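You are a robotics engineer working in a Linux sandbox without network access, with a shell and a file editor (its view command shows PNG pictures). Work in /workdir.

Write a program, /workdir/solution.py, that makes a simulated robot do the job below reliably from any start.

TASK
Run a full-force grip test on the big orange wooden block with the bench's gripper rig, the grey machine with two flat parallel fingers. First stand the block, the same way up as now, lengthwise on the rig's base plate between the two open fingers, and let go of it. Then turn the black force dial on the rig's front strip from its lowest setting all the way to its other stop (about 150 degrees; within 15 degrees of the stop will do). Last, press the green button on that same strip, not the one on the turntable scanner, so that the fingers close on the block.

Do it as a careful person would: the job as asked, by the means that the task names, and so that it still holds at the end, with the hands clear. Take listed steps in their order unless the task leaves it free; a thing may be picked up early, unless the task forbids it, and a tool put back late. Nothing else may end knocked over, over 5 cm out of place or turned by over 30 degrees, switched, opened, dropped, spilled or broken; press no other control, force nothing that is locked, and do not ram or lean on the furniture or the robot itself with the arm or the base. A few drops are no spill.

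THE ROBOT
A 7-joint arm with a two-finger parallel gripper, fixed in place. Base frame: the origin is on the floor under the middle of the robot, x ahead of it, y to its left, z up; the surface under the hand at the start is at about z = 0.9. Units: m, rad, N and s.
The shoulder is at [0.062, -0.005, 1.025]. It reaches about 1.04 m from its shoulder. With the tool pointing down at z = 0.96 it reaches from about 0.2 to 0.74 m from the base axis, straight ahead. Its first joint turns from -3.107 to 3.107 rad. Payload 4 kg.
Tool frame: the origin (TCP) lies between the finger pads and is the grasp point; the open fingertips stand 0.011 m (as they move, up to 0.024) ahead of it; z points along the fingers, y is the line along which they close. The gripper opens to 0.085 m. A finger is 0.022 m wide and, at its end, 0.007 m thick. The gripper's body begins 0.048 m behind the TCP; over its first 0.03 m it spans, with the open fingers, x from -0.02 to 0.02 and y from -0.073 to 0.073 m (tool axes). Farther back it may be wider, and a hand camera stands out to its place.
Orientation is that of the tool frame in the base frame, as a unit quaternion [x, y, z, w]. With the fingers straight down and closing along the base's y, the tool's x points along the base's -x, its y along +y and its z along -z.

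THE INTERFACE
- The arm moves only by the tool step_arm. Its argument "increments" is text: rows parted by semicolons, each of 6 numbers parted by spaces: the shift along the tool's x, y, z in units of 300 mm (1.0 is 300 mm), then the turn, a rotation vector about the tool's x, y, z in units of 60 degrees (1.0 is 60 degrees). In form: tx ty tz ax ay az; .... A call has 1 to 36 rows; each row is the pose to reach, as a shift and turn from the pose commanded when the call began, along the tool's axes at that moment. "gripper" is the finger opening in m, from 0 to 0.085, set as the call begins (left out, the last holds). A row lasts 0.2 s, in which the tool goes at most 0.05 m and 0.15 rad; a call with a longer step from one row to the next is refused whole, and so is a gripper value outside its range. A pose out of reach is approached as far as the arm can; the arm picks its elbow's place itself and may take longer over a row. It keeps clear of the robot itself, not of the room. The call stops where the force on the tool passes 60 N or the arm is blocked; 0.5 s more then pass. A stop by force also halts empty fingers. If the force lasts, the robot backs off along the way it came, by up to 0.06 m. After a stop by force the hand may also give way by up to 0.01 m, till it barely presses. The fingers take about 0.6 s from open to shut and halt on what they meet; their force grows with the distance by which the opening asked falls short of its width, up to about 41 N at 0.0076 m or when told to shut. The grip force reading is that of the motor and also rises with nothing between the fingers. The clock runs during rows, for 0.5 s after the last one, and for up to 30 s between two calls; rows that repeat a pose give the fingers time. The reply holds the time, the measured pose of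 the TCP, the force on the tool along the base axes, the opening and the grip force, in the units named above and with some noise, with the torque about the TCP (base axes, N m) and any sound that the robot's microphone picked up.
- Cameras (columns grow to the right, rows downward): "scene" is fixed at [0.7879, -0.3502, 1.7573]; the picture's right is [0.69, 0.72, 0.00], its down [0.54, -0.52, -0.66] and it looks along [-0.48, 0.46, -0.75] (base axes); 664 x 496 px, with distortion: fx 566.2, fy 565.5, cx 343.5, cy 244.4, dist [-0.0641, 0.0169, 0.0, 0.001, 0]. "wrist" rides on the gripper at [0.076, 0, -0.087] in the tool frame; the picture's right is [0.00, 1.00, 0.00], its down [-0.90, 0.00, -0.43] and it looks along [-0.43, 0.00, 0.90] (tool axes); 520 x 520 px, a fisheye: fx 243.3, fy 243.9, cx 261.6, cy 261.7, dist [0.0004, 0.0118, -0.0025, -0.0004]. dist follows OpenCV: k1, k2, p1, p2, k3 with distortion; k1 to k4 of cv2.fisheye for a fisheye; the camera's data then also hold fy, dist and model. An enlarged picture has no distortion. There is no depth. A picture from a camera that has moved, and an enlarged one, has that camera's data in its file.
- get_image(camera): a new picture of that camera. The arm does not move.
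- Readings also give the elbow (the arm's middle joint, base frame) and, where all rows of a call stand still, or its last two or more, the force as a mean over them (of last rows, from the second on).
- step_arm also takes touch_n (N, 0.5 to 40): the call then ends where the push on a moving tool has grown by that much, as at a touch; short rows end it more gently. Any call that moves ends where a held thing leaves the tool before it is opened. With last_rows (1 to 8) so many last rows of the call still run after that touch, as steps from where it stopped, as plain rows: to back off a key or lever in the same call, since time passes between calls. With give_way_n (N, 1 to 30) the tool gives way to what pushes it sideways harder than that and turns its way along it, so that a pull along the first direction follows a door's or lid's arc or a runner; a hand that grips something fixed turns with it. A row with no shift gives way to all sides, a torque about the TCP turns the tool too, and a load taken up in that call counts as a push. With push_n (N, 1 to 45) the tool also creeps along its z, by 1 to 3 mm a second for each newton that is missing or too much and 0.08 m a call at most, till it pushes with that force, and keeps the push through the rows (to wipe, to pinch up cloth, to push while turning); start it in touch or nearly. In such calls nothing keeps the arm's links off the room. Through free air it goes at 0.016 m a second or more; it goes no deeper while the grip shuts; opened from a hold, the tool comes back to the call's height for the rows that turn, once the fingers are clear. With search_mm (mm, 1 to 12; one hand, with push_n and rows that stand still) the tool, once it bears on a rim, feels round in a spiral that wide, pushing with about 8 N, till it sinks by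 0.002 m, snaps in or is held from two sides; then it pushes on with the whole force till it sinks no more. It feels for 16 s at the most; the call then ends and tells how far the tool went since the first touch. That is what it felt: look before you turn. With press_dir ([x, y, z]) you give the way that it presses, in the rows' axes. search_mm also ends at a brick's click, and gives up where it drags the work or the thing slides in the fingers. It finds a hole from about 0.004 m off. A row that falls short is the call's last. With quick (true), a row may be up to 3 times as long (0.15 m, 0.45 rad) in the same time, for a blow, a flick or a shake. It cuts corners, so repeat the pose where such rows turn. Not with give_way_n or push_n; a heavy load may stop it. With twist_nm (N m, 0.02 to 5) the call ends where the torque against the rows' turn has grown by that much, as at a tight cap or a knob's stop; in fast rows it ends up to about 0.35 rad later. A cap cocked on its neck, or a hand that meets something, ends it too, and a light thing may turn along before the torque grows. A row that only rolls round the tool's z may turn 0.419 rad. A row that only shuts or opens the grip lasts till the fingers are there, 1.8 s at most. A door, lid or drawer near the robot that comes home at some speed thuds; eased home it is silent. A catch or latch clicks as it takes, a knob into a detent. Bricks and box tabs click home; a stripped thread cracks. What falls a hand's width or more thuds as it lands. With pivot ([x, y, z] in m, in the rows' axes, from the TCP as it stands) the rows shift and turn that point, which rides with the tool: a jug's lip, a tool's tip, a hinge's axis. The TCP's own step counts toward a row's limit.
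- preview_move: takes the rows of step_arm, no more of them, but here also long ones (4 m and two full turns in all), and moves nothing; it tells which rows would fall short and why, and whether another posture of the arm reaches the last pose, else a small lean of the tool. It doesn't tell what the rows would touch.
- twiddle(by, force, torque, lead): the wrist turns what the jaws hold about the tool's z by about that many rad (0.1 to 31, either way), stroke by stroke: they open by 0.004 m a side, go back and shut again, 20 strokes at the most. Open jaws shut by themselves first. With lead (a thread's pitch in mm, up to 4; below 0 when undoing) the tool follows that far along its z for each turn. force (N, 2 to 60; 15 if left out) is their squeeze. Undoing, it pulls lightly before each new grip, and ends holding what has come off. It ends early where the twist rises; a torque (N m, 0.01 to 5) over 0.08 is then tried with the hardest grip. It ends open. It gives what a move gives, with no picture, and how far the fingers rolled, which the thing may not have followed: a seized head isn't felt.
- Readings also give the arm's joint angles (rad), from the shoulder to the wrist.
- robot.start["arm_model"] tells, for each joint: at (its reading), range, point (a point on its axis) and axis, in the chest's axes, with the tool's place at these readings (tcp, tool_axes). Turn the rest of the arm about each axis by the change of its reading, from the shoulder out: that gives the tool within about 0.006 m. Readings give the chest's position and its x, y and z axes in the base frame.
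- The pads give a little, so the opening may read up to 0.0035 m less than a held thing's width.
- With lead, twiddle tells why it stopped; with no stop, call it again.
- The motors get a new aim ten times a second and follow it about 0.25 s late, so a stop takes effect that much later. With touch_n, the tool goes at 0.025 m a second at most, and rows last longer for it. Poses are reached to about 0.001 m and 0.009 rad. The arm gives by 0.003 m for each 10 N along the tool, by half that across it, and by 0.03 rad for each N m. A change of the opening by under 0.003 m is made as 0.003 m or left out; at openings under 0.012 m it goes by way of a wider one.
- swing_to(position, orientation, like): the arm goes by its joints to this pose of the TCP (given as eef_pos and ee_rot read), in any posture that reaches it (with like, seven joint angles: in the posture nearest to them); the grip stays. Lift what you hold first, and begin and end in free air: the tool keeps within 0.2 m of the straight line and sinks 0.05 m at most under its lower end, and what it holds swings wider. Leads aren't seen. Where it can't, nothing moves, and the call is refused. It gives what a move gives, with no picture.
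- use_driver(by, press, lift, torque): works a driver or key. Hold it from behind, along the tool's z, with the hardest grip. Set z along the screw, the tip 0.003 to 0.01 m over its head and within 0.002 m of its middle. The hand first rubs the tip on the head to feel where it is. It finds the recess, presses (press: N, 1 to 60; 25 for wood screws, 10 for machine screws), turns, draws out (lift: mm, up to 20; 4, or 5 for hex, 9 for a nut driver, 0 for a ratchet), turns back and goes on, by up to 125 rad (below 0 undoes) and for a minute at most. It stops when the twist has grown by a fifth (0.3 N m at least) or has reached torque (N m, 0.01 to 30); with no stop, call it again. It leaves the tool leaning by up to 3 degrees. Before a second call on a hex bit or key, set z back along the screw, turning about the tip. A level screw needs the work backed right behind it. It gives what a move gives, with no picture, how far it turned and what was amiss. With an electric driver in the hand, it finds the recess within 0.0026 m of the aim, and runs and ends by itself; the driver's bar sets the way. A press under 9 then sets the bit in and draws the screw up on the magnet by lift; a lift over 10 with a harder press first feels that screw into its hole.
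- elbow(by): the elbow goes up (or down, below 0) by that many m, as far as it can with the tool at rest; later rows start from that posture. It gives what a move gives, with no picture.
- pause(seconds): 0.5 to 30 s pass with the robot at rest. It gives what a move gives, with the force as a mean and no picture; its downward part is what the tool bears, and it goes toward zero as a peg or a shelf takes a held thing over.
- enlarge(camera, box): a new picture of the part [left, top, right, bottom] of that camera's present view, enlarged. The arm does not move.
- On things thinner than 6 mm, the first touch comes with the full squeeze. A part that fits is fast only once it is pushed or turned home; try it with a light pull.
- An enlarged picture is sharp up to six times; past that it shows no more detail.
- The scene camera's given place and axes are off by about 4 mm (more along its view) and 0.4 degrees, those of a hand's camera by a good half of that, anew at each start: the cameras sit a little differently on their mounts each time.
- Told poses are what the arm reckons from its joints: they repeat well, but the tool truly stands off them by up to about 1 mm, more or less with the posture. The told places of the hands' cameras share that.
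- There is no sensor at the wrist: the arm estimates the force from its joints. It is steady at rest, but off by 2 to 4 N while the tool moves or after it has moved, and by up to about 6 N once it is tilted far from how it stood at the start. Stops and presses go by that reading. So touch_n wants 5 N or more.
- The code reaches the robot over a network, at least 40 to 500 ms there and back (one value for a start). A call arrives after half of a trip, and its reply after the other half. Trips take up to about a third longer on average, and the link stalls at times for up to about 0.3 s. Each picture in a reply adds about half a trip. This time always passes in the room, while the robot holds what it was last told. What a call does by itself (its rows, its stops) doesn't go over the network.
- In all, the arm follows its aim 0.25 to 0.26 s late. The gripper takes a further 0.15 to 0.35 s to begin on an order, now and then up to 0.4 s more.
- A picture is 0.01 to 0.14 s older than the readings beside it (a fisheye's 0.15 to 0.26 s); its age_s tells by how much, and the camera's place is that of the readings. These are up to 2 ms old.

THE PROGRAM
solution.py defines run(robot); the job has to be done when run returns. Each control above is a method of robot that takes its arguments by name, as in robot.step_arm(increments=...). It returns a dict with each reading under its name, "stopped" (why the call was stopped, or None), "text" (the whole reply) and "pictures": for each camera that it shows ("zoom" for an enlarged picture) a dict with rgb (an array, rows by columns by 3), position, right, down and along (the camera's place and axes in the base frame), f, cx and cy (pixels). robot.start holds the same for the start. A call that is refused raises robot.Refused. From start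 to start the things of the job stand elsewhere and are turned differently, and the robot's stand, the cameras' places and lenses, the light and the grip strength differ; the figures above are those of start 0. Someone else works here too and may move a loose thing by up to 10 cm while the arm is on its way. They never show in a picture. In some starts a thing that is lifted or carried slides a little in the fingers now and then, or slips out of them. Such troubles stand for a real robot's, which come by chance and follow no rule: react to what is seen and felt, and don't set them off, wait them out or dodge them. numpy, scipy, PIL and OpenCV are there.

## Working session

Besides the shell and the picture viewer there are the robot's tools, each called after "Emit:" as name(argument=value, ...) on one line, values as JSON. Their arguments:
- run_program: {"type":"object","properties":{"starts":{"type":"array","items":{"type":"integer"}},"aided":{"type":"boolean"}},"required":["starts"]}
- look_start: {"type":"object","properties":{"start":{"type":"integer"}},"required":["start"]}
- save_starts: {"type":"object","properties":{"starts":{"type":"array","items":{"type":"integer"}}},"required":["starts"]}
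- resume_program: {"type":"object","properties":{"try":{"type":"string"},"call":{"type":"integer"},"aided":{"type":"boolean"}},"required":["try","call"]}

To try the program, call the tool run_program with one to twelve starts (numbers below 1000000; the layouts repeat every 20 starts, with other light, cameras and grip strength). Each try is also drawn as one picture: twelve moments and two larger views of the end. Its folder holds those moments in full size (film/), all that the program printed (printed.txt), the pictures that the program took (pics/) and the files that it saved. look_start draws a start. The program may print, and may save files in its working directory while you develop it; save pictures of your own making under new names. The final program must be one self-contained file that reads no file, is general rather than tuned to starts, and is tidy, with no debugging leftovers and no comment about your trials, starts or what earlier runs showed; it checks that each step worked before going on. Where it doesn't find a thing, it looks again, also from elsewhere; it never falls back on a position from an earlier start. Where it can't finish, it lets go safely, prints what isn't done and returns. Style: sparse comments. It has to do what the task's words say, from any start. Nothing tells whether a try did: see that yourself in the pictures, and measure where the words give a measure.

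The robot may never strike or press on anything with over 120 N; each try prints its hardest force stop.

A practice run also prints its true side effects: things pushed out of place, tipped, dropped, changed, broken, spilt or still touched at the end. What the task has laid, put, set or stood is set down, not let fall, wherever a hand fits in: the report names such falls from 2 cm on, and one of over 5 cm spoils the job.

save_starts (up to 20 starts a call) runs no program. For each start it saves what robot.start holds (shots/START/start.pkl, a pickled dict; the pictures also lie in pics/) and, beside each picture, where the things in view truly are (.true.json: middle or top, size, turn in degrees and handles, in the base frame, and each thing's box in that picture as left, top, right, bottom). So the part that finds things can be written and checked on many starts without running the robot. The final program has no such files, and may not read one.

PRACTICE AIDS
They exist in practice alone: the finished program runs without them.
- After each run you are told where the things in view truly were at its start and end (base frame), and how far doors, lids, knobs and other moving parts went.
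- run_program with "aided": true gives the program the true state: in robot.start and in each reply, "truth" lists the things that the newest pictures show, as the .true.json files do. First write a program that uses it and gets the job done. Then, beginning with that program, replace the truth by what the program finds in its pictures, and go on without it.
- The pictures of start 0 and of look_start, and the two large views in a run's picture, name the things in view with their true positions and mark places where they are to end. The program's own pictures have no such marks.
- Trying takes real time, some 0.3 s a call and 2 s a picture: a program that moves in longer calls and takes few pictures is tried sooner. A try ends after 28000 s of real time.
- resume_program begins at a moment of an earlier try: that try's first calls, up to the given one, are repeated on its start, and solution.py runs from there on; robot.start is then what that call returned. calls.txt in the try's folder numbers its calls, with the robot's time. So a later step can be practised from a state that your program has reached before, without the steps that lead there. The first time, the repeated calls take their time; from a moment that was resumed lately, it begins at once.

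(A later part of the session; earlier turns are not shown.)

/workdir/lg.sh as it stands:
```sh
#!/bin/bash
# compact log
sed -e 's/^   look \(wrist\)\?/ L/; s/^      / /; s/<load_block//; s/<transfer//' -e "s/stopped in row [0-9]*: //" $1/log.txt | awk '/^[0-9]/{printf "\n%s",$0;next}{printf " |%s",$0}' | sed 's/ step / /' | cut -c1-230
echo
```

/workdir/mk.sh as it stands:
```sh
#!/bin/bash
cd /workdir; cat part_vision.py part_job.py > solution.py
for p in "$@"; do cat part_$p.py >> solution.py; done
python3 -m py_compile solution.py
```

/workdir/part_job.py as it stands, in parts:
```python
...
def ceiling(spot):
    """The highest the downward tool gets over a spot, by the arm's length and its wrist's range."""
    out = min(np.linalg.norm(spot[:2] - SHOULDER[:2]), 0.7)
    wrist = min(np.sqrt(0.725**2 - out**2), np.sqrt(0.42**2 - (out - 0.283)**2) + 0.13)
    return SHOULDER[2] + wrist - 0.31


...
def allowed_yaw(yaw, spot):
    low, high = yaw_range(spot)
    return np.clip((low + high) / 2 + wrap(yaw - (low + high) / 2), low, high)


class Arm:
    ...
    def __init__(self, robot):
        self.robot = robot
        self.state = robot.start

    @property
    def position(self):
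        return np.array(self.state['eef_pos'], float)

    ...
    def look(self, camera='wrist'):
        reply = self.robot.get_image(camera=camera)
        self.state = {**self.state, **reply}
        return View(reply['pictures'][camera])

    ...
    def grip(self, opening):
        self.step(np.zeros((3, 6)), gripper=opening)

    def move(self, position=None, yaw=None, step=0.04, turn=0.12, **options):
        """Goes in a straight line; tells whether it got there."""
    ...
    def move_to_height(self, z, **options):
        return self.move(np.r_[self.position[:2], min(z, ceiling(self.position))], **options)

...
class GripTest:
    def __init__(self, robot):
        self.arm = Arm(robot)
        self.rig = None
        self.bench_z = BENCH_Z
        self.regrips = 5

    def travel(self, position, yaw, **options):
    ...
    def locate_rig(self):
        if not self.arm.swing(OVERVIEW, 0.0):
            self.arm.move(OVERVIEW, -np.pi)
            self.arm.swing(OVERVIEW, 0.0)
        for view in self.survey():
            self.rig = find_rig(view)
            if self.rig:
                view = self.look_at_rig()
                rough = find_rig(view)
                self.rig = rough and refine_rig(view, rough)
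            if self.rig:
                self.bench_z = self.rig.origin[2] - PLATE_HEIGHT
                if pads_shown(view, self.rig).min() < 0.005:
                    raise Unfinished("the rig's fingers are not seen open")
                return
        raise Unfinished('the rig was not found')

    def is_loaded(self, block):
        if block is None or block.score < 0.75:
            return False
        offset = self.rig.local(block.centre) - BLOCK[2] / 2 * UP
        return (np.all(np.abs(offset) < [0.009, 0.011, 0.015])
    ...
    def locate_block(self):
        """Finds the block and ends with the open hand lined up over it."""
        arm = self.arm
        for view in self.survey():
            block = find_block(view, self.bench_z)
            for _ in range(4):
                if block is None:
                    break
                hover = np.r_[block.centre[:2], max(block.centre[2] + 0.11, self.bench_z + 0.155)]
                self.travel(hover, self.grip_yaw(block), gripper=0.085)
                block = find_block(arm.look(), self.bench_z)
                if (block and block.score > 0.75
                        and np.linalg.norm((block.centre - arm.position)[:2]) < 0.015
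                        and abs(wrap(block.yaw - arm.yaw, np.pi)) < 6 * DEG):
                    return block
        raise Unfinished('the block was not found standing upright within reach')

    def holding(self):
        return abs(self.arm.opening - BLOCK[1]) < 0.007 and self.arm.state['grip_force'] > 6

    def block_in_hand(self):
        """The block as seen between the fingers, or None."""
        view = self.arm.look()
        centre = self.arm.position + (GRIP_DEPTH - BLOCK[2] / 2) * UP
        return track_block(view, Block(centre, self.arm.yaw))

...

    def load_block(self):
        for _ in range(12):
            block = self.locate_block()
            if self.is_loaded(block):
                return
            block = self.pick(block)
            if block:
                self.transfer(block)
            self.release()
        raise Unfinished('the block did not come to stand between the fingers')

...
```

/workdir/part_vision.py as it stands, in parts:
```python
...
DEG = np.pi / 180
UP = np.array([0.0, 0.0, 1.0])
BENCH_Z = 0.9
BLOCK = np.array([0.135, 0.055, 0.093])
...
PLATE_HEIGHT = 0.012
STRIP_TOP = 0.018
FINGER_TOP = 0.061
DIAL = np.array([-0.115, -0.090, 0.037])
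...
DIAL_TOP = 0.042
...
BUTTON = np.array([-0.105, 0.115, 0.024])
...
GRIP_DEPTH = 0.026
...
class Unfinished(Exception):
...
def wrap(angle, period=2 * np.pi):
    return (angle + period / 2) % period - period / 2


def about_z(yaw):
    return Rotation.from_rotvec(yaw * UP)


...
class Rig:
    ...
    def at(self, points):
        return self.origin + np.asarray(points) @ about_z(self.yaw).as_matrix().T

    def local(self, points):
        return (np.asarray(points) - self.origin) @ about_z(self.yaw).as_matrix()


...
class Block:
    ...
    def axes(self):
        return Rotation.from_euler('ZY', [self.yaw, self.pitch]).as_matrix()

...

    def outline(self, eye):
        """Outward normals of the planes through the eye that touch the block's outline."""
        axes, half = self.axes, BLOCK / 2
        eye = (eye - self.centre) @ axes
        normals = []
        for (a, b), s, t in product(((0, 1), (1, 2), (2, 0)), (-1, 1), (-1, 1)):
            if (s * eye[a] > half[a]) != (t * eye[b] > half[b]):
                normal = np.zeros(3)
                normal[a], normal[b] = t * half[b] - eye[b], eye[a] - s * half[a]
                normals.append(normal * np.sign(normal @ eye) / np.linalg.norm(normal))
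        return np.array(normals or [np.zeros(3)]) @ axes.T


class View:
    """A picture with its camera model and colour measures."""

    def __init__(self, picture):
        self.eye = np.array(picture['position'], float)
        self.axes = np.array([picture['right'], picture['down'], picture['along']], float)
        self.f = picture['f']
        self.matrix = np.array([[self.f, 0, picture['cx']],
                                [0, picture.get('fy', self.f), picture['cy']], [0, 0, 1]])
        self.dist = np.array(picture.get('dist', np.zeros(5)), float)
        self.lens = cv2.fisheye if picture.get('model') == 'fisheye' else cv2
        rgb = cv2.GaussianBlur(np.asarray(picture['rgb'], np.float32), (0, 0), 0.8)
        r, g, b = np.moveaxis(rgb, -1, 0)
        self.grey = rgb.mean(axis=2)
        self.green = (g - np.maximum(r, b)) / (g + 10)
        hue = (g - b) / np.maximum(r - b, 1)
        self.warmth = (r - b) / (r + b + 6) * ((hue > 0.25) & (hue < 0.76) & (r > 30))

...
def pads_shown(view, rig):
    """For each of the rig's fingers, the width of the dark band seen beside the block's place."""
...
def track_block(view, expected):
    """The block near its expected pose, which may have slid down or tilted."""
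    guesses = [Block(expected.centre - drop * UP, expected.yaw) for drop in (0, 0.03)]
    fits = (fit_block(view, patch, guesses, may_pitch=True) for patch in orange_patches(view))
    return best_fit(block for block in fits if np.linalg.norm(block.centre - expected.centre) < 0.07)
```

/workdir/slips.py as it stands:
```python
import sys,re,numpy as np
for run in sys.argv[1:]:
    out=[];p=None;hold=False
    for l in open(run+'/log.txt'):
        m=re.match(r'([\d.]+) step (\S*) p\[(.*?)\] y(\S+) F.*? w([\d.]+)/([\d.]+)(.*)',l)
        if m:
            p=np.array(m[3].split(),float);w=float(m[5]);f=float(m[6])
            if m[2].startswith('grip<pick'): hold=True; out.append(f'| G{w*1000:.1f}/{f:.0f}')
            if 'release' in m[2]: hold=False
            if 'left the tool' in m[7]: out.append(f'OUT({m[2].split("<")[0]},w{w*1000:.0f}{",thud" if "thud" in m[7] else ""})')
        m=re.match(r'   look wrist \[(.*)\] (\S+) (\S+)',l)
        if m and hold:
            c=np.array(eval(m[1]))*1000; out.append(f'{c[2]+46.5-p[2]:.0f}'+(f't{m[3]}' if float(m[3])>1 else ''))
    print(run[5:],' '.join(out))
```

```bash
cd /workdir && python3 - <<'E'
def rep(s,a,b):
    assert s.count(a)==1,(a,s.count(a))
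    return s.replace(a,b)
v=open('part_vision.py').read()
v=rep(v,'''    def outline(self, eye):''','''    def foot(self, z):
        return np.r_[self.centre[:2], z]

    def outline(self, eye):''')
v=rep(v,'''    def __init__(self, picture):
        self.eye = np.array(picture['position'], float)
''','''    def __init__(self, picture, height_error=0.0):
        self.eye = picture['position'] - height_error * UP
''')
v=rep(v,"STRIP_TOP = 0.018\n","PLATE_HALF_WIDTH = 0.17\nSTRIP_X = -0.112\nSTRIP_TOP = 0.018\n")
open('part_vision.py','w').write(v)

j=open('part_job.py').read()
j=rep(j,'''        self.state = robot.start
''','''        self.state = robot.start
        self.camera_error = 0.0
''')
j=rep(j,"return View(reply['pictures'][camera])","return View(reply['pictures'][camera], self.camera_error if camera == 'wrist' else 0.0)")
j=rep(j,'''                self.bench_z = self.rig.origin[2] - PLATE_HEIGHT
                if pads_shown(view, self.rig).min() < 0.005:
                    raise Unfinished("the rig's fingers are not seen open")
                return
''','''                if pads_shown(view, self.rig).min() < 0.005:
                    raise Unfinished("the rig's fingers are not seen open")
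                # A small difference from the bench's stated height is the camera's mounting error.
                error = np.clip(self.rig.origin[2] - PLATE_HEIGHT - BENCH_Z, -0.01, 0.01)
                self.arm.camera_error = error
                self.rig.origin[2] -= error
                self.bench_z = self.rig.origin[2] - PLATE_HEIGHT
                return
''')
a=j.index("    def block_in_hand(self"); b=j.index("    def load_block(self")
j=j[:a]+'''    def ideal_grip(self):
        return Block(self.arm.position + (GRIP_DEPTH - BLOCK[2] / 2) * UP, self.arm.yaw)

    def held_block(self):
        """The block in the grip, or None if it has slipped out."""
        for _ in range(2):
            block = track_block(self.arm.look(), self.ideal_grip())
            if block:
                break
        return (block or self.ideal_grip()) if self.holding() else None

    def grip_depth(self, block):
        return block.centre[2] + BLOCK[2] / 2 - self.arm.position[2]

    def grip_is_poor(self, block):
        return self.grip_depth(block) < GRIP_DEPTH - 0.01 or abs(block.pitch) > 6 * DEG

    def release(self):
        """Opens the fingers and rises clear."""
        self.arm.grip(np.clip(self.arm.opening, 0.069, 0.085))
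        self.arm.move_to_height(max(self.arm.position[2], self.bench_z + 0.16), step=0.025)

    def pick(self, block):
        """Grips the block, if it is still there when the fingers are round it."""
        arm = self.arm
        yaw = arm.yaw + wrap(block.yaw - arm.yaw, np.pi)
        arm.move(block.foot(arm.position[2]), yaw, gripper=0.078)
        arm.move(block.centre + (BLOCK[2] / 2 - GRIP_DEPTH) * UP, yaw, touch_n=8)
        seen = track_block(arm.look(), self.ideal_grip())
        if (seen is None or np.linalg.norm(seen.centre - self.ideal_grip().centre) > 0.014
                or abs(wrap(seen.yaw - yaw, np.pi)) > 8 * DEG):
            return None
        arm.move_to_height(seen.centre[2] + BLOCK[2] / 2 - GRIP_DEPTH, touch_n=8)
        # Fingers told to shut would flick the block over if it slipped out.
        arm.grip(BLOCK[1] - 0.005)
        return self.held_block()

    def shift_block(self, block, spot, yaw=None, **options):
        """Moves the hand so that the middle of the held block's underside comes to the spot."""
        arm = self.arm
        yaw = arm.yaw if yaw is None else yaw
        place = spot - about_z(yaw - arm.yaw).apply(block.foot(block.bottom) - arm.position)
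        return arm.move(np.r_[place[:2], min(place[2], ceiling(place))], yaw, **options)

    def set_down(self, block, spot):
        """Lowers the block till it bears on the spot."""
        if block.bottom > spot[2] + 0.015:
            self.shift_block(block, spot + 0.012 * UP, touch_n=10)
            block = self.held_block()
        for force in (7, 10, 14):
            if block is None:
                return
            free = self.shift_block(block, block.foot(spot[2] - 0.012), step=0.0025, touch_n=force)
            block = self.held_block()
            if block and not free and block.centre[2] - BLOCK[2] / 2 < spot[2] + 0.008:
                return
        if block and block.bottom > spot[2] + 0.015:
            raise Unfinished('the block could not be set down')

    def route_to_rig(self, block):
        """Stops (spot, yaw) along the line of the front strip, then in between the rig's fingers.

        They are no higher than the strip and its controls demand, which keeps any fall short.
        """
        rig, low, high = self.rig, STRIP_TOP + 0.007, DIAL_TOP + 0.007
        y = rig.local(block.centre)[1]
        side = np.sign(y)
        if abs(y) > 0.185:
            edge = DIAL[1] - 0.052 if y < 0 else BUTTON[1] + 0.05
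            beside = side * min(abs(y), PLATE_HALF_WIDTH + 0.04)
            lane = [(v, low) for v in np.linspace(y, beside, int(abs(y - beside) / 0.08) + 2)]
            lane += [(edge, low), (side * 0.09, high), (min(side, 0) * 0.03, high)]
        elif abs(y) > 0.012:
            lane = [(y, high), (min(side, 0) * 0.03, high)]
        else:
            lane = []
        stops = [(STRIP_X, v, z) for v, z in lane] + [(x, 0, low) for x in (STRIP_X, -0.055, 0)]
        stops, yaw = rig.at(stops), allowed_yaw(rig.yaw, rig.origin)
        return [(stops[0], self.arm.yaw)] + [(stop, yaw) for stop in stops]

    def level_ground(self, block):
        """The spot under the block if it could stand there: open bench or the middle of the strip."""
        x, y, _ = self.rig.local(block.centre)
        extent = np.abs(about_z(-self.rig.yaw).apply(block.axes.T)[:, 1]) @ BLOCK / 2
        if abs(y) - extent > PLATE_HALF_WIDTH + 0.004 and abs(x - STRIP_X) < 0.015:
            return block.foot(self.bench_z)
        if abs(y) + extent < 0.038 and abs(x - STRIP_X) < 0.015:
            return block.foot(self.rig.origin[2] + STRIP_TOP)
        return None

    def transfer(self, block):
        """Takes the gripped block into the rig; sets it down on the way if the grip gets poor."""
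        home, route, bumps = block, self.route_to_rig(block), 0
        for _ in range(40):
            spot, yaw = route[0]
            if block.bottom < spot[2] - 0.003:
                self.shift_block(block, block.foot(min(spot[2], block.bottom + 0.019)), step=0.01)
            elif self.shift_block(block, spot, yaw, touch_n=8):
                route.pop(0)
            else:
                route[0], bumps = (spot + 0.01 * UP, yaw), bumps + 1
            block = self.held_block()
            if block is None:
                return
            if not route:
                return self.set_down(block, self.rig.origin)
            ground = self.level_ground(block)
            if np.linalg.norm((block.centre - home.centre)[:2]) < 0.008 and abs(home.pitch) < 4 * DEG:
                ground = block.foot(home.bottom)
            if ground is not None and self.grip_is_poor(block):
                return self.set_down(block, ground)
            if bumps > 3:
                break
        raise Unfinished('the way into the rig is blocked')

'''+j[b:]
j=rep(j,"        self.regrips = 5\n","")
j=rep(j,"range(12):\n            block = self.locate_block()","range(16):\n            block = self.locate_block()")
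j=rep(j,"hover = np.r_[block.centre[:2], max(block.centre[2] + 0.11, self.bench_z + 0.155)]","hover = block.foot(max(block.centre[2] + 0.11, self.bench_z + 0.155))")
open('part_job.py','w').write(j)
E
./mk.sh debug short
```

```text
(no output)
```

Emit:
run_program(starts=[1001,1004,1006,1008,1018,9,17], aided=true)

```text
start 1001: the program ran to its end; ended at 103 s after 81 calls; force stops 0; side effects: none; picture: runs/013_start1001/film.png
truly, at the start (base frame, m): wooden block middle [0.456, -0.163, 0.946], turned -62.0 degrees; gripper test bed top [0.526, 0.32, 0.912], turned 180.0 degrees; grip force dial middle [0.411, 0.23, 0.945], turned to -75.0 degrees (shut -75.0, open 75.0); close button middle [0.421, 0.435, 0.936], slid to -0.0 (shut 0.0, open 0.004); open button middle [0.421, 0.37, 0.936], slid to -0.0 (shut 0.0, open 0.004); gripper finger middle [0.558, 0.257, 0.947], slid to 0.0 (shut 0.0, open 0.05); gripper finger middle [0.558, 0.383, 0.947], slid to 0.0 (shut 0.0, open 0.05)
truly, at the end (base frame, m): wooden block middle [0.526, 0.319, 0.958], turned 0.0 degrees; grip force dial middle [0.411, 0.23, 0.945], turned to -75.0 degrees (shut -75.0, open 75.0); close button middle [0.421, 0.435, 0.936], slid to -0.0 (shut 0.0, open 0.004); gripper finger middle [0.558, 0.383, 0.947], slid to 0.0 (shut 0.0, open 0.05); gripper finger middle [0.558, 0.257, 0.947], slid to 0.0 (shut 0.0, open 0.05); open button middle [0.421, 0.37, 0.936], slid to -0.0 (shut 0.0, open 0.004); black mains lead middle [0.86, 0.222, 0.919]; scanner turntable middle [0.671, -0.06, 0.952], turned to 0.0 degrees (shut 0.0, open 360.0)
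truly, parts that move: grip force dial turns from -75 (shut) to 75 (open) degrees: -75 at the start, -75 to -75 on the way, -75 at the end; close button slides from 0 (shut) to 4 (open) mm: -0 at the start, -0 to -0 on the way, -0 at the end; open button slides from 0 (shut) to 4 (open) mm: -0 at the start, -0 to -0 on the way, -0 at the end; gripper finger slides from 0 (shut) to 50 (open) mm: 0 at the start, 0 to 0 on the way, 0 at the end; scan button slides from 0 (shut) to 4 (open) mm: -0 at the start, -0 to -0 on the way, -0 at the end; scanner turntable turns from 0 (shut) to 360 (open) degrees: 0 at the start, 0 to 0 on the way, 0 at the end; left workbench drawer slides from 0 (shut) to 465 (open) mm: 0 at the start, 0 to 0 on the way, 0 at the end

start 1004: the program ran to its end; ended at 76 s after 64 calls; force stops 0; side effects: none; picture: runs/013_start1004/film.png
truly, at the start (base frame, m): wooden block middle [0.47, -0.12, 0.946], turned 127.0 degrees; gripper test bed top [0.576, 0.32, 0.912], turned 180.0 degrees; grip force dial middle [0.461, 0.23, 0.945], turned to -75.0 degrees (shut -75.0, open 75.0); close button middle [0.471, 0.435, 0.936], slid to -0.0 (shut 0.0, open 0.004); open button middle [0.471, 0.37, 0.936], slid to -0.0 (shut 0.0, open 0.004)
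truly, at the end (base frame, m): wooden block middle [0.575, 0.32, 0.958], turned 180.0 degrees; grip force dial middle [0.461, 0.23, 0.945], turned to -75.0 degrees (shut -75.0, open 75.0); close button middle [0.471, 0.435, 0.936], slid to -0.0 (shut 0.0, open 0.004); gripper finger middle [0.608, 0.383, 0.947], slid to 0.0 (shut 0.0, open 0.05); gripper finger middle [0.608, 0.257, 0.947], slid to 0.0 (shut 0.0, open 0.05); open button middle [0.471, 0.37, 0.936], slid to -0.0 (shut 0.0, open 0.004); black mains lead middle [0.91, 0.222, 0.919]; scanner turntable middle [0.721, -0.06, 0.952], turned to 0.0 degrees (shut 0.0, open 360.0)
truly, parts that move: grip force dial turns from -75 (shut) to 75 (open) degrees: -75 at the start, -75 to -75 on the way, -75 at the end; close button slides from 0 (shut) to 4 (open) mm: -0 at the start, -0 to -0 on the way, -0 at the end; open button slides from 0 (shut) to 4 (open) mm: -0 at the start, -0 to -0 on the way, -0 at the end; gripper finger slides from 0 (shut) to 50 (open) mm: 0 at the start, 0 to 0 on the way, 0 at the end; scan button slides from 0 (shut) to 4 (open) mm: -0 at the start, -0 to -0 on the way, -0 at the end; scanner turntable turns from 0 (shut) to 360 (open) degrees: 0 at the start, 0 to 0 on the way, 0 at the end

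start 1006: the program ran to its end; ended at 85 s after 53 calls; force stops 0; side effects: none; picture: runs/013_start1006/film.png
truly, at the start (base frame, m): wooden block middle [0.485, 0.048, 0.946], turned 4.0 degrees; gripper test bed top [0.576, 0.27, 0.912], turned 180.0 degrees; grip force dial middle [0.461, 0.18, 0.945], turned to -75.0 degrees (shut -75.0, open 75.0); close button middle [0.471, 0.385, 0.936], slid to -0.0 (shut 0.0, open 0.004); gripper finger middle [0.608, 0.207, 0.947], slid to 0.0 (shut 0.0, open 0.05); open button middle [0.471, 0.32, 0.936], slid to -0.0 (shut 0.0, open 0.004); scan button middle [0.591, -0.195, 0.951], slid to -0.0 (shut 0.0, open 0.004); gripper finger middle [0.608, 0.333, 0.947], slid to 0.0 (shut 0.0, open 0.05); scanner turntable middle [0.721, -0.11, 0.952], turned to 0.0 degrees (shut 0.0, open 360.0); left workbench drawer middle [0.552, -0.021, 0.776], slid to 0.0 (shut 0.0, open 0.465)
truly, at the end (base frame, m): wooden block middle [0.576, 0.27, 0.958], turned 180.0 degrees; grip force dial middle [0.461, 0.18, 0.945], turned to -75.0 degrees (shut -75.0, open 75.0); close button middle [0.471, 0.385, 0.936], slid to -0.0 (shut 0.0, open 0.004); gripper finger middle [0.608, 0.333, 0.947], slid to 0.0 (shut 0.0, open 0.05); gripper finger middle [0.608, 0.207, 0.947], slid to 0.0 (shut 0.0, open 0.05); open button middle [0.471, 0.32, 0.936], slid to -0.0 (shut 0.0, open 0.004); left workbench drawer middle [0.552, -0.021, 0.776], slid to 0.0 (shut 0.0, open 0.465); scanner turntable middle [0.721, -0.11, 0.952], turned to 0.0 degrees (shut 0.0, open 360.0)
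truly, parts that move: grip force dial turns from -75 (shut) to 75 (open) degrees: -75 at the start, -75 to -75 on the way, -75 at the end; close button slides from 0 (shut) to 4 (open) mm: -0 at the start, -0 to -0 on the way, -0 at the end; gripper finger slides from 0 (shut) to 50 (open) mm: 0 at the start, 0 to 0 on the way, 0 at the end; open button slides from 0 (shut) to 4 (open) mm: -0 at the start, -0 to -0 on the way, -0 at the end; scan button slides from 0 (shut) to 4 (open) mm: -0 at the start, -0 to -0 on the way, -0 at the end; scanner turntable turns from 0 (shut) to 360 (open) degrees: 0 at the start, 0 to 0 on the way, 0 at the end; left workbench drawer slides from 0 (shut) to 465 (open) mm: 0 at the start, 0 to 0 on the way, 0 at the end

start 1008: the program ran to its end; ended at 83 s after 58 calls; force stops 0; side effects: none; picture: runs/013_start1008/film.png
truly, at the start (base frame, m): wooden block middle [0.542, -0.045, 0.946], turned -11.0 degrees; gripper test bed top [0.626, 0.32, 0.912], turned 180.0 degrees; grip force dial middle [0.511, 0.23, 0.945], turned to -75.0 degrees (shut -75.0, open 75.0); close button middle [0.521, 0.435, 0.936], slid to -0.0 (shut 0.0, open 0.004); gripper finger middle [0.658, 0.257, 0.947], slid to 0.0 (shut 0.0, open 0.05); open button middle [0.521, 0.37, 0.936], slid to -0.0 (shut 0.0, open 0.004)
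truly, at the end (base frame, m): wooden block middle [0.625, 0.32, 0.958], turned 180.0 degrees; gripper test bed top [0.626, 0.32, 0.912], turned 180.0 degrees; grip force dial middle [0.511, 0.23, 0.945], turned to -75.0 degrees (shut -75.0, open 75.0); close button middle [0.521, 0.435, 0.936], slid to -0.0 (shut 0.0, open 0.004); gripper finger middle [0.658, 0.257, 0.947], slid to 0.0 (shut 0.0, open 0.05); gripper finger middle [0.658, 0.383, 0.947], slid to 0.0 (shut 0.0, open 0.05); open button middle [0.521, 0.37, 0.936], slid to -0.0 (shut 0.0, open 0.004); black mains lead middle [0.96, 0.222, 0.919]; scanner turntable middle [0.771, -0.06, 0.952], turned to 0.0 degrees (shut 0.0, open 360.0)
truly, parts that move: grip force dial turns from -75 (shut) to 75 (open) degrees: -75 at the start, -75 to -75 on the way, -75 at the end; close button slides from 0 (shut) to 4 (open) mm: -0 at the start, -0 to -0 on the way, -0 at the end; gripper finger slides from 0 (shut) to 50 (open) mm: 0 at the start, 0 to 0 on the way, 0 at the end; open button slides from 0 (shut) to 4 (open) mm: -0 at the start, -0 to -0 on the way, -0 at the end; scan button slides from 0 (shut) to 4 (open) mm: -0 at the start, -0 to -0 on the way, -0 at the end; scanner turntable turns from 0 (shut) to 360 (open) degrees: 0 at the start, 0 to 0 on the way, 0 at the end

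start 1018: the program ran to its end; ended at 79 s after 51 calls; force stops 0; side effects: none; picture: runs/013_start1018/film.png
truly, at the start (base frame, m): wooden block middle [0.512, 0.145, 0.946], turned 23.0 degrees; gripper test bed top [0.576, 0.37, 0.912], turned 180.0 degrees; grip force dial middle [0.461, 0.28, 0.945], turned to -75.0 degrees (shut -75.0, open 75.0); close button middle [0.471, 0.485, 0.936], slid to -0.0 (shut 0.0, open 0.004); gripper finger middle [0.608, 0.307, 0.947], slid to 0.0 (shut 0.0, open 0.05); scan button middle [0.591, -0.095, 0.951], slid to -0.0 (shut 0.0, open 0.004); open button middle [0.471, 0.42, 0.936], slid to -0.0 (shut 0.0, open 0.004); left workbench drawer middle [0.552, 0.079, 0.776], slid to 0.0 (shut 0.0, open 0.465); scanner turntable middle [0.721, -0.01, 0.952], turned to 0.0 degrees (shut 0.0, open 360.0)
truly, at the end (base frame, m): wooden block middle [0.575, 0.369, 0.958], turned 180.0 degrees; grip force dial middle [0.461, 0.28, 0.945], turned to -75.0 degrees (shut -75.0, open 75.0); close button middle [0.471, 0.485, 0.936], slid to -0.0 (shut 0.0, open 0.004); gripper finger middle [0.608, 0.307, 0.947], slid to 0.0 (shut 0.0, open 0.05); gripper finger middle [0.608, 0.433, 0.947], slid to 0.0 (shut 0.0, open 0.05); open button middle [0.471, 0.42, 0.936], slid to -0.0 (shut 0.0, open 0.004); black mains lead middle [0.91, 0.272, 0.919]; left workbench drawer middle [0.552, 0.079, 0.776], slid to 0.0 (shut 0.0, open 0.465); scanner turntable middle [0.721, -0.01, 0.952], turned to 0.0 degrees (shut 0.0, open 360.0)
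truly, parts that move: grip force dial turns from -75 (shut) to 75 (open) degrees: -75 at the start, -75 to -75 on the way, -75 at the end; close button slides from 0 (shut) to 4 (open) mm: -0 at the start, -0 to -0 on the way, -0 at the end; gripper finger slides from 0 (shut) to 50 (open) mm: 0 at the start, 0 to 0 on the way, 0 at the end; scan button slides from 0 (shut) to 4 (open) mm: -0 at the start, -0 to -0 on the way, -0 at the end; open button slides from 0 (shut) to 4 (open) mm: -0 at the start, -0 to -0 on the way, -0 at the end; left workbench drawer slides from 0 (shut) to 465 (open) mm: 0 at the start, 0 to 0 on the way, 0 at the end; scanner turntable turns from 0 (shut) to 360 (open) degrees: 0 at the start, 0 to 0 on the way, 0 at the end

start 9: the program ran to its end; ended at 90 s after 55 calls; force stops 0; side effects: none; picture: runs/013_start9/film.png
truly, at the start (base frame, m): wooden block middle [0.554, -0.1, 0.946], turned -116.0 degrees; gripper test bed top [0.626, 0.27, 0.912], turned 180.0 degrees; grip force dial middle [0.511, 0.18, 0.945], turned to -75.0 degrees (shut -75.0, open 75.0); close button middle [0.521, 0.385, 0.936], slid to -0.0 (shut 0.0, open 0.004); open button middle [0.521, 0.32, 0.936], slid to -0.0 (shut 0.0, open 0.004)
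truly, at the end (base frame, m): wooden block middle [0.625, 0.27, 0.958], turned 0.0 degrees; grip force dial middle [0.511, 0.18, 0.945], turned to -75.0 degrees (shut -75.0, open 75.0); close button middle [0.521, 0.385, 0.936], slid to -0.0 (shut 0.0, open 0.004); gripper finger middle [0.658, 0.207, 0.947], slid to 0.0 (shut 0.0, open 0.05); gripper finger middle [0.658, 0.333, 0.947], slid to 0.0 (shut 0.0, open 0.05); open button middle [0.521, 0.32, 0.936], slid to -0.0 (shut 0.0, open 0.004); scanner turntable middle [0.771, -0.11, 0.952], turned to 0.0 degrees (shut 0.0, open 360.0)
truly, parts that move: grip force dial turns from -75 (shut) to 75 (open) degrees: -75 at the start, -75 to -75 on the way, -75 at the end; close button slides from 0 (shut) to 4 (open) mm: -0 at the start, -0 to -0 on the way, -0 at the end; open button slides from 0 (shut) to 4 (open) mm: -0 at the start, -0 to -0 on the way, -0 at the end; gripper finger slides from 0 (shut) to 50 (open) mm: 0 at the start, 0 to 0 on the way, 0 at the end; scan button slides from 0 (shut) to 4 (open) mm: -0 at the start, -0 to -0 on the way, -0 at the end; scanner turntable turns from 0 (shut) to 360 (open) degrees: 0 at the start, 0 to 0 on the way, 0 at the end

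start 17: the program ran to its end; ended at 98 s after 76 calls; force stops 0; side effects: none; picture: runs/013_start17/film.png
truly, at the start (base frame, m): wooden block middle [0.508, -0.092, 0.946], turned 163.0 degrees; gripper test bed top [0.626, 0.32, 0.912], turned 180.0 degrees; grip force dial middle [0.511, 0.23, 0.945], turned to -75.0 degrees (shut -75.0, open 75.0); close button middle [0.521, 0.435, 0.936], slid to -0.0 (shut 0.0, open 0.004); open button middle [0.521, 0.37, 0.936], slid to -0.0 (shut 0.0, open 0.004); gripper finger middle [0.658, 0.257, 0.947], slid to 0.0 (shut 0.0, open 0.05); gripper finger middle [0.658, 0.383, 0.947], slid to 0.0 (shut 0.0, open 0.05)
truly, at the end (base frame, m): wooden block middle [0.625, 0.321, 0.958], turned 0.0 degrees; gripper test bed top [0.626, 0.32, 0.912], turned 180.0 degrees; grip force dial middle [0.511, 0.23, 0.945], turned to -75.0 degrees (shut -75.0, open 75.0); close button middle [0.521, 0.435, 0.936], slid to -0.0 (shut 0.0, open 0.004); gripper finger middle [0.658, 0.383, 0.947], slid to 0.0 (shut 0.0, open 0.05); gripper finger middle [0.658, 0.257, 0.947], slid to 0.0 (shut 0.0, open 0.05); open button middle [0.521, 0.37, 0.936], slid to -0.0 (shut 0.0, open 0.004); black mains lead middle [0.96, 0.222, 0.919]; scanner turntable middle [0.771, -0.06, 0.952], turned to 0.0 degrees (shut 0.0, open 360.0)
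truly, parts that move: grip force dial turns from -75 (shut) to 75 (open) degrees: -75 at the start, -75 to -75 on the way, -75 at the end; close button slides from 0 (shut) to 4 (open) mm: -0 at the start, -0 to -0 on the way, -0 at the end; open button slides from 0 (shut) to 4 (open) mm: -0 at the start, -0 to -0 on the way, -0 at the end; gripper finger slides from 0 (shut) to 50 (open) mm: 0 at the start, 0 to 0 on the way, 0 at the end; scan button slides from 0 (shut) to 4 (open) mm: -0 at the start, -0 to -0 on the way, -0 at the end; scanner turntable turns from 0 (shut) to 360 (open) degrees: 0 at the start, 0 to 0 on the way, 0 at the end
```

```bash
cd /workdir && python3 slips.py runs/013_*
```

```text
013_start1001 | G55.1/18 26 26 26 26 26 26 26 26 26 -2 -2 -0 -2 -2 -2 -2 -2 -2 | G54.7/18 26 28 26 26 26 28 28 28
013_start1004 | G54.8/23 26 28 28 28 26 28 26 28 24 24 24 22 24 24 22 22 20 22
013_start1006 | G55.1/25 28 26 26 26 26 28 28 28 26 26 28 28 28 28 28 28
013_start1008 | G55.0/30 26 26 26 26 18 18 18 18 18 18 18 18 18 18 18 18 18 18
013_start1018 | G54.7/18 26 28 28 28 28 28 28 28 28 28 28 28 28 28 26 28
013_start17 | G55.3/16 28 6 8 | G55.3/17 26 26 26 26 28 26 28 26 26 26 26 28 26 28 26 28 28 28
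013_start9 | G55.2/30 26 26 26 28 26 28 28 26 28 28 28 28 28 28 28 26 28 28
```

```bash
cd /workdir && ./lg.sh runs/013_start1001 | sed -e 's/track_block/T/; s/ w0\.0[0-9]*\/[0-9.]*//' | cut -c1-175 | tail -n +8 | head -36
```

```text
20.5 grip<pick p[ 458 -163  967] y-62 F[-0.6, 0.0, -1.6]   | L [0.457, -0.163, 0.946] -62.0 0 | T [ 460 -164  945] y-62.4 p0.7 s0.99
22.1 transfer p[ 458 -163  986] y-62 F[1.4, -0.4, -5.6]   | L [0.458, -0.163, 0.965] -62.0 0 | T [ 460 -164  964] y-62.3 p0.7 s0.99
23.6 transfer p[ 457 -163 1005] y-62 F[0.9, -1.3, -4.9]   | L [0.457, -0.163, 0.984] -62.0 0 | T [ 459 -164  983] y-62.4 p0.5 s0.99
26.6 transfer p[ 412 -162 1006] y-62 F[0.6, 0.1, -4.2]   | L [0.411, -0.162, 0.985] -62.0 0 | T [ 414 -163  984] y-62.2 p0.4 s0.99
30.0 transfer p[ 413 -165 1006] y-1 F[0.0, -0.3, -4.1]   | L [0.412, -0.165, 0.985] 0.0 0 | T [ 414 -164  984] y-0.5 p0.2 s0.99
33.9 transfer p[ 412  -96 1005] y-0 F[0.9, -1.8, -4.6]   | L [0.412, -0.096, 0.985] 0.0 0 | T [414 -94 984] y-0.1 p0.1 s1.00
37.7 transfer p[ 413  -28 1006] y-0 F[1.2, -0.7, -3.7]   | L [0.413, -0.028, 0.985] 0.0 0 | T [414 -26 983] y-0.1 p0.3 s0.99
41.6 transfer p[ 415   41 1006] y-0 F[1.8, -0.7, -5.2]   | L [0.414, 0.041, 0.985] 0.0 0 | T [415  42 984] y-0.2 p0.8 s0.99
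45.5 transfer p[ 414  110 1006] y-0 F[0.7, -1.6, -3.9]   | L [0.413, 0.11, 0.985] 0.0 0 | T [415 111 984] y-0.1 p0.3 s0.99
47.6 transfer p[ 414  128 1007] y-0 F[0.9, -2.2, -3.7]  ['the force on the tool changed by as much as was aske'] | L [0.414, 0.128, 0.959] 0.0 1 | T [414 130 959] y-0.4 p-0.0 
49.1 transfer p[ 414  130 1025] y-0 F[1.5, 0.0, -3.7]   | L [0.414, 0.129, 0.977] 0.0 1 | T [415 131 977] y-0.4 p0.1 s0.95
50.7 transfer p[ 414  130 1041] y-0 F[1.4, 0.5, -4.3]   | L [0.414, 0.129, 0.994] 0.0 1 | T [415 131 994] y-0.4 p0.0 s0.95
53.8 transfer p[ 414  178 1041] y-0 F[1.4, -0.4, -3.7]   | L [0.414, 0.177, 0.993] 0.0 1 | T [415 179 993] y-0.2 p0.1 s0.94
55.3 transfer p[ 414  177 1056] y-0 F[1.7, -0.5, -3.6]   | L [0.414, 0.177, 1.008] 0.0 1 | T [ 415  179 1008] y-0.1 p0.1 s0.94
58.6 transfer p[ 414  230 1056] y0 F[0.5, -1.6, -4.2]   | L [0.414, 0.229, 1.008] 0.0 1 | T [ 415  232 1007] y0.5 p-0.4 s0.96
62.1 transfer p[ 415  289 1056] y-0 F[-0.3, 0.0, -4.9]   | L [0.415, 0.289, 1.008] 0.0 1 | T [ 416  291 1008] y-0.0 p-0.3 s0.96
64.8 transfer p[ 414  320 1032] y-0 F[1.9, -0.4, -5.2]   | L [0.414, 0.319, 0.984] 0.0 1 | T [415 321 984] y-0.2 p0.1 s0.96
66.9 set_down p[ 413  319 1025] y-0 F[1.0, 0.2, -3.7]  ['the force on the tool changed by as much as was aske'] | L [0.414, 0.319, 0.977] 0.0 1 | T [415 321 977] y-0.2 p-0.2 s
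68.9 grip<release p[ 414  319 1025] y-0 F[1.3, 0.5, -1.4]  
70.1 move_to_height<release p[ 413  320 1060] y-0 F[1.0, 0.5, 0.1]   | L [0.414, 0.318, 0.976] 0.0 0 | Lscene [0.414, 0.318, 0.976] 0.0 0 | find_block [415 320 977] y179.5 p0.
72.2 travel<locate_block p[ 415  320 1087] y-1 F[1.4, 1.5, -0.4]   | L [0.414, 0.318, 0.976] 0.0 0 | find_block [414 320 977] y-0.5 p0.0 s0.99
74.1 pick p[ 414  320 1087] y-1 F[1.9, 1.3, -1.4]  
78.5 pick p[415 319 998] y-0 F[1.3, 0.5, -0.6]   | L [0.414, 0.318, 0.976] 0.0 0 | T [415 320 975] y-0.2 p0.4 s0.97
79.9 move_to_height<pick p[414 319 996] y-0 F[1.5, -0.2, -0.9]  
81.5 grip<pick p[414 319 996] y-0 F[1.5, 0.0, -0.5]   | L [0.414, 0.319, 0.976] 0.0 0 | T [415 321 975] y-0.1 p0.4 s0.99
83.0 transfer p[ 414  320 1004] y-0 F[1.6, -0.5, -4.6]   | L [0.414, 0.319, 0.985] 0.0 1 | T [415 321 984] y-0.4 p0.9 s0.99
84.4 transfer p[ 415  320 1006] y-0 F[1.3, -0.1, -4.9]   | L [0.415, 0.32, 0.986] 0.0 1 | T [416 321 984] y-0.5 p0.8 s0.99
85.7 transfer p[ 415  319 1006] y-0 F[1.4, -0.3, -5.3]   | L [0.414, 0.319, 0.986] 0.0 0 | T [415 321 985] y-0.4 p0.9 s0.99
89.1 transfer p[ 472  319 1006] y-0 F[0.1, -0.2, -4.6]   | L [0.471, 0.319, 0.986] 0.0 1 | T [473 321 985] y-0.5 p0.4 s0.99
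92.5 transfer p[ 527  320 1004] y-0 F[0.9, -0.2, -5.3]   | L [0.526, 0.319, 0.985] 0.0 0 | T [528 321 984] y0.2 p0.5 s0.94
94.1 set_down p[526 320 991] y0 F[0.9, 0.6, -4.7]   | L [0.525, 0.32, 0.972] 0.0 0 | T [527 322 971] y0.8 p0.3 s0.93
96.8 set_down p[526 319 978] y0 F[0.2, -0.2, -2.4]  ['the force on the tool changed by as much as was aske'] | L [0.526, 0.319, 0.959] 0.0 0 | T [528 321 958] y0.6 p-0.2 s0.93
98.7 grip<release p[526 319 978] y0 F[0.0, 0.1, -0.7]  
100.4 move_to_height<release p[ 526  319 1060] y0 F[-0.1, 0.0, -1.4]   | L [0.526, 0.319, 0.958] 0.0 0 | Lscene [0.526, 0.319, 0.958] 0.0 0 | find_block [527 320 962] y0.1 p0.
102.5 travel<locate_block p[ 528  320 1071] y-0 F[0.4, -0.9, -1.9]   | L [0.526, 0.319, 0.958] 0.0 0 | find_block [527 320 962] y0.1 p0.0 s0.97
```

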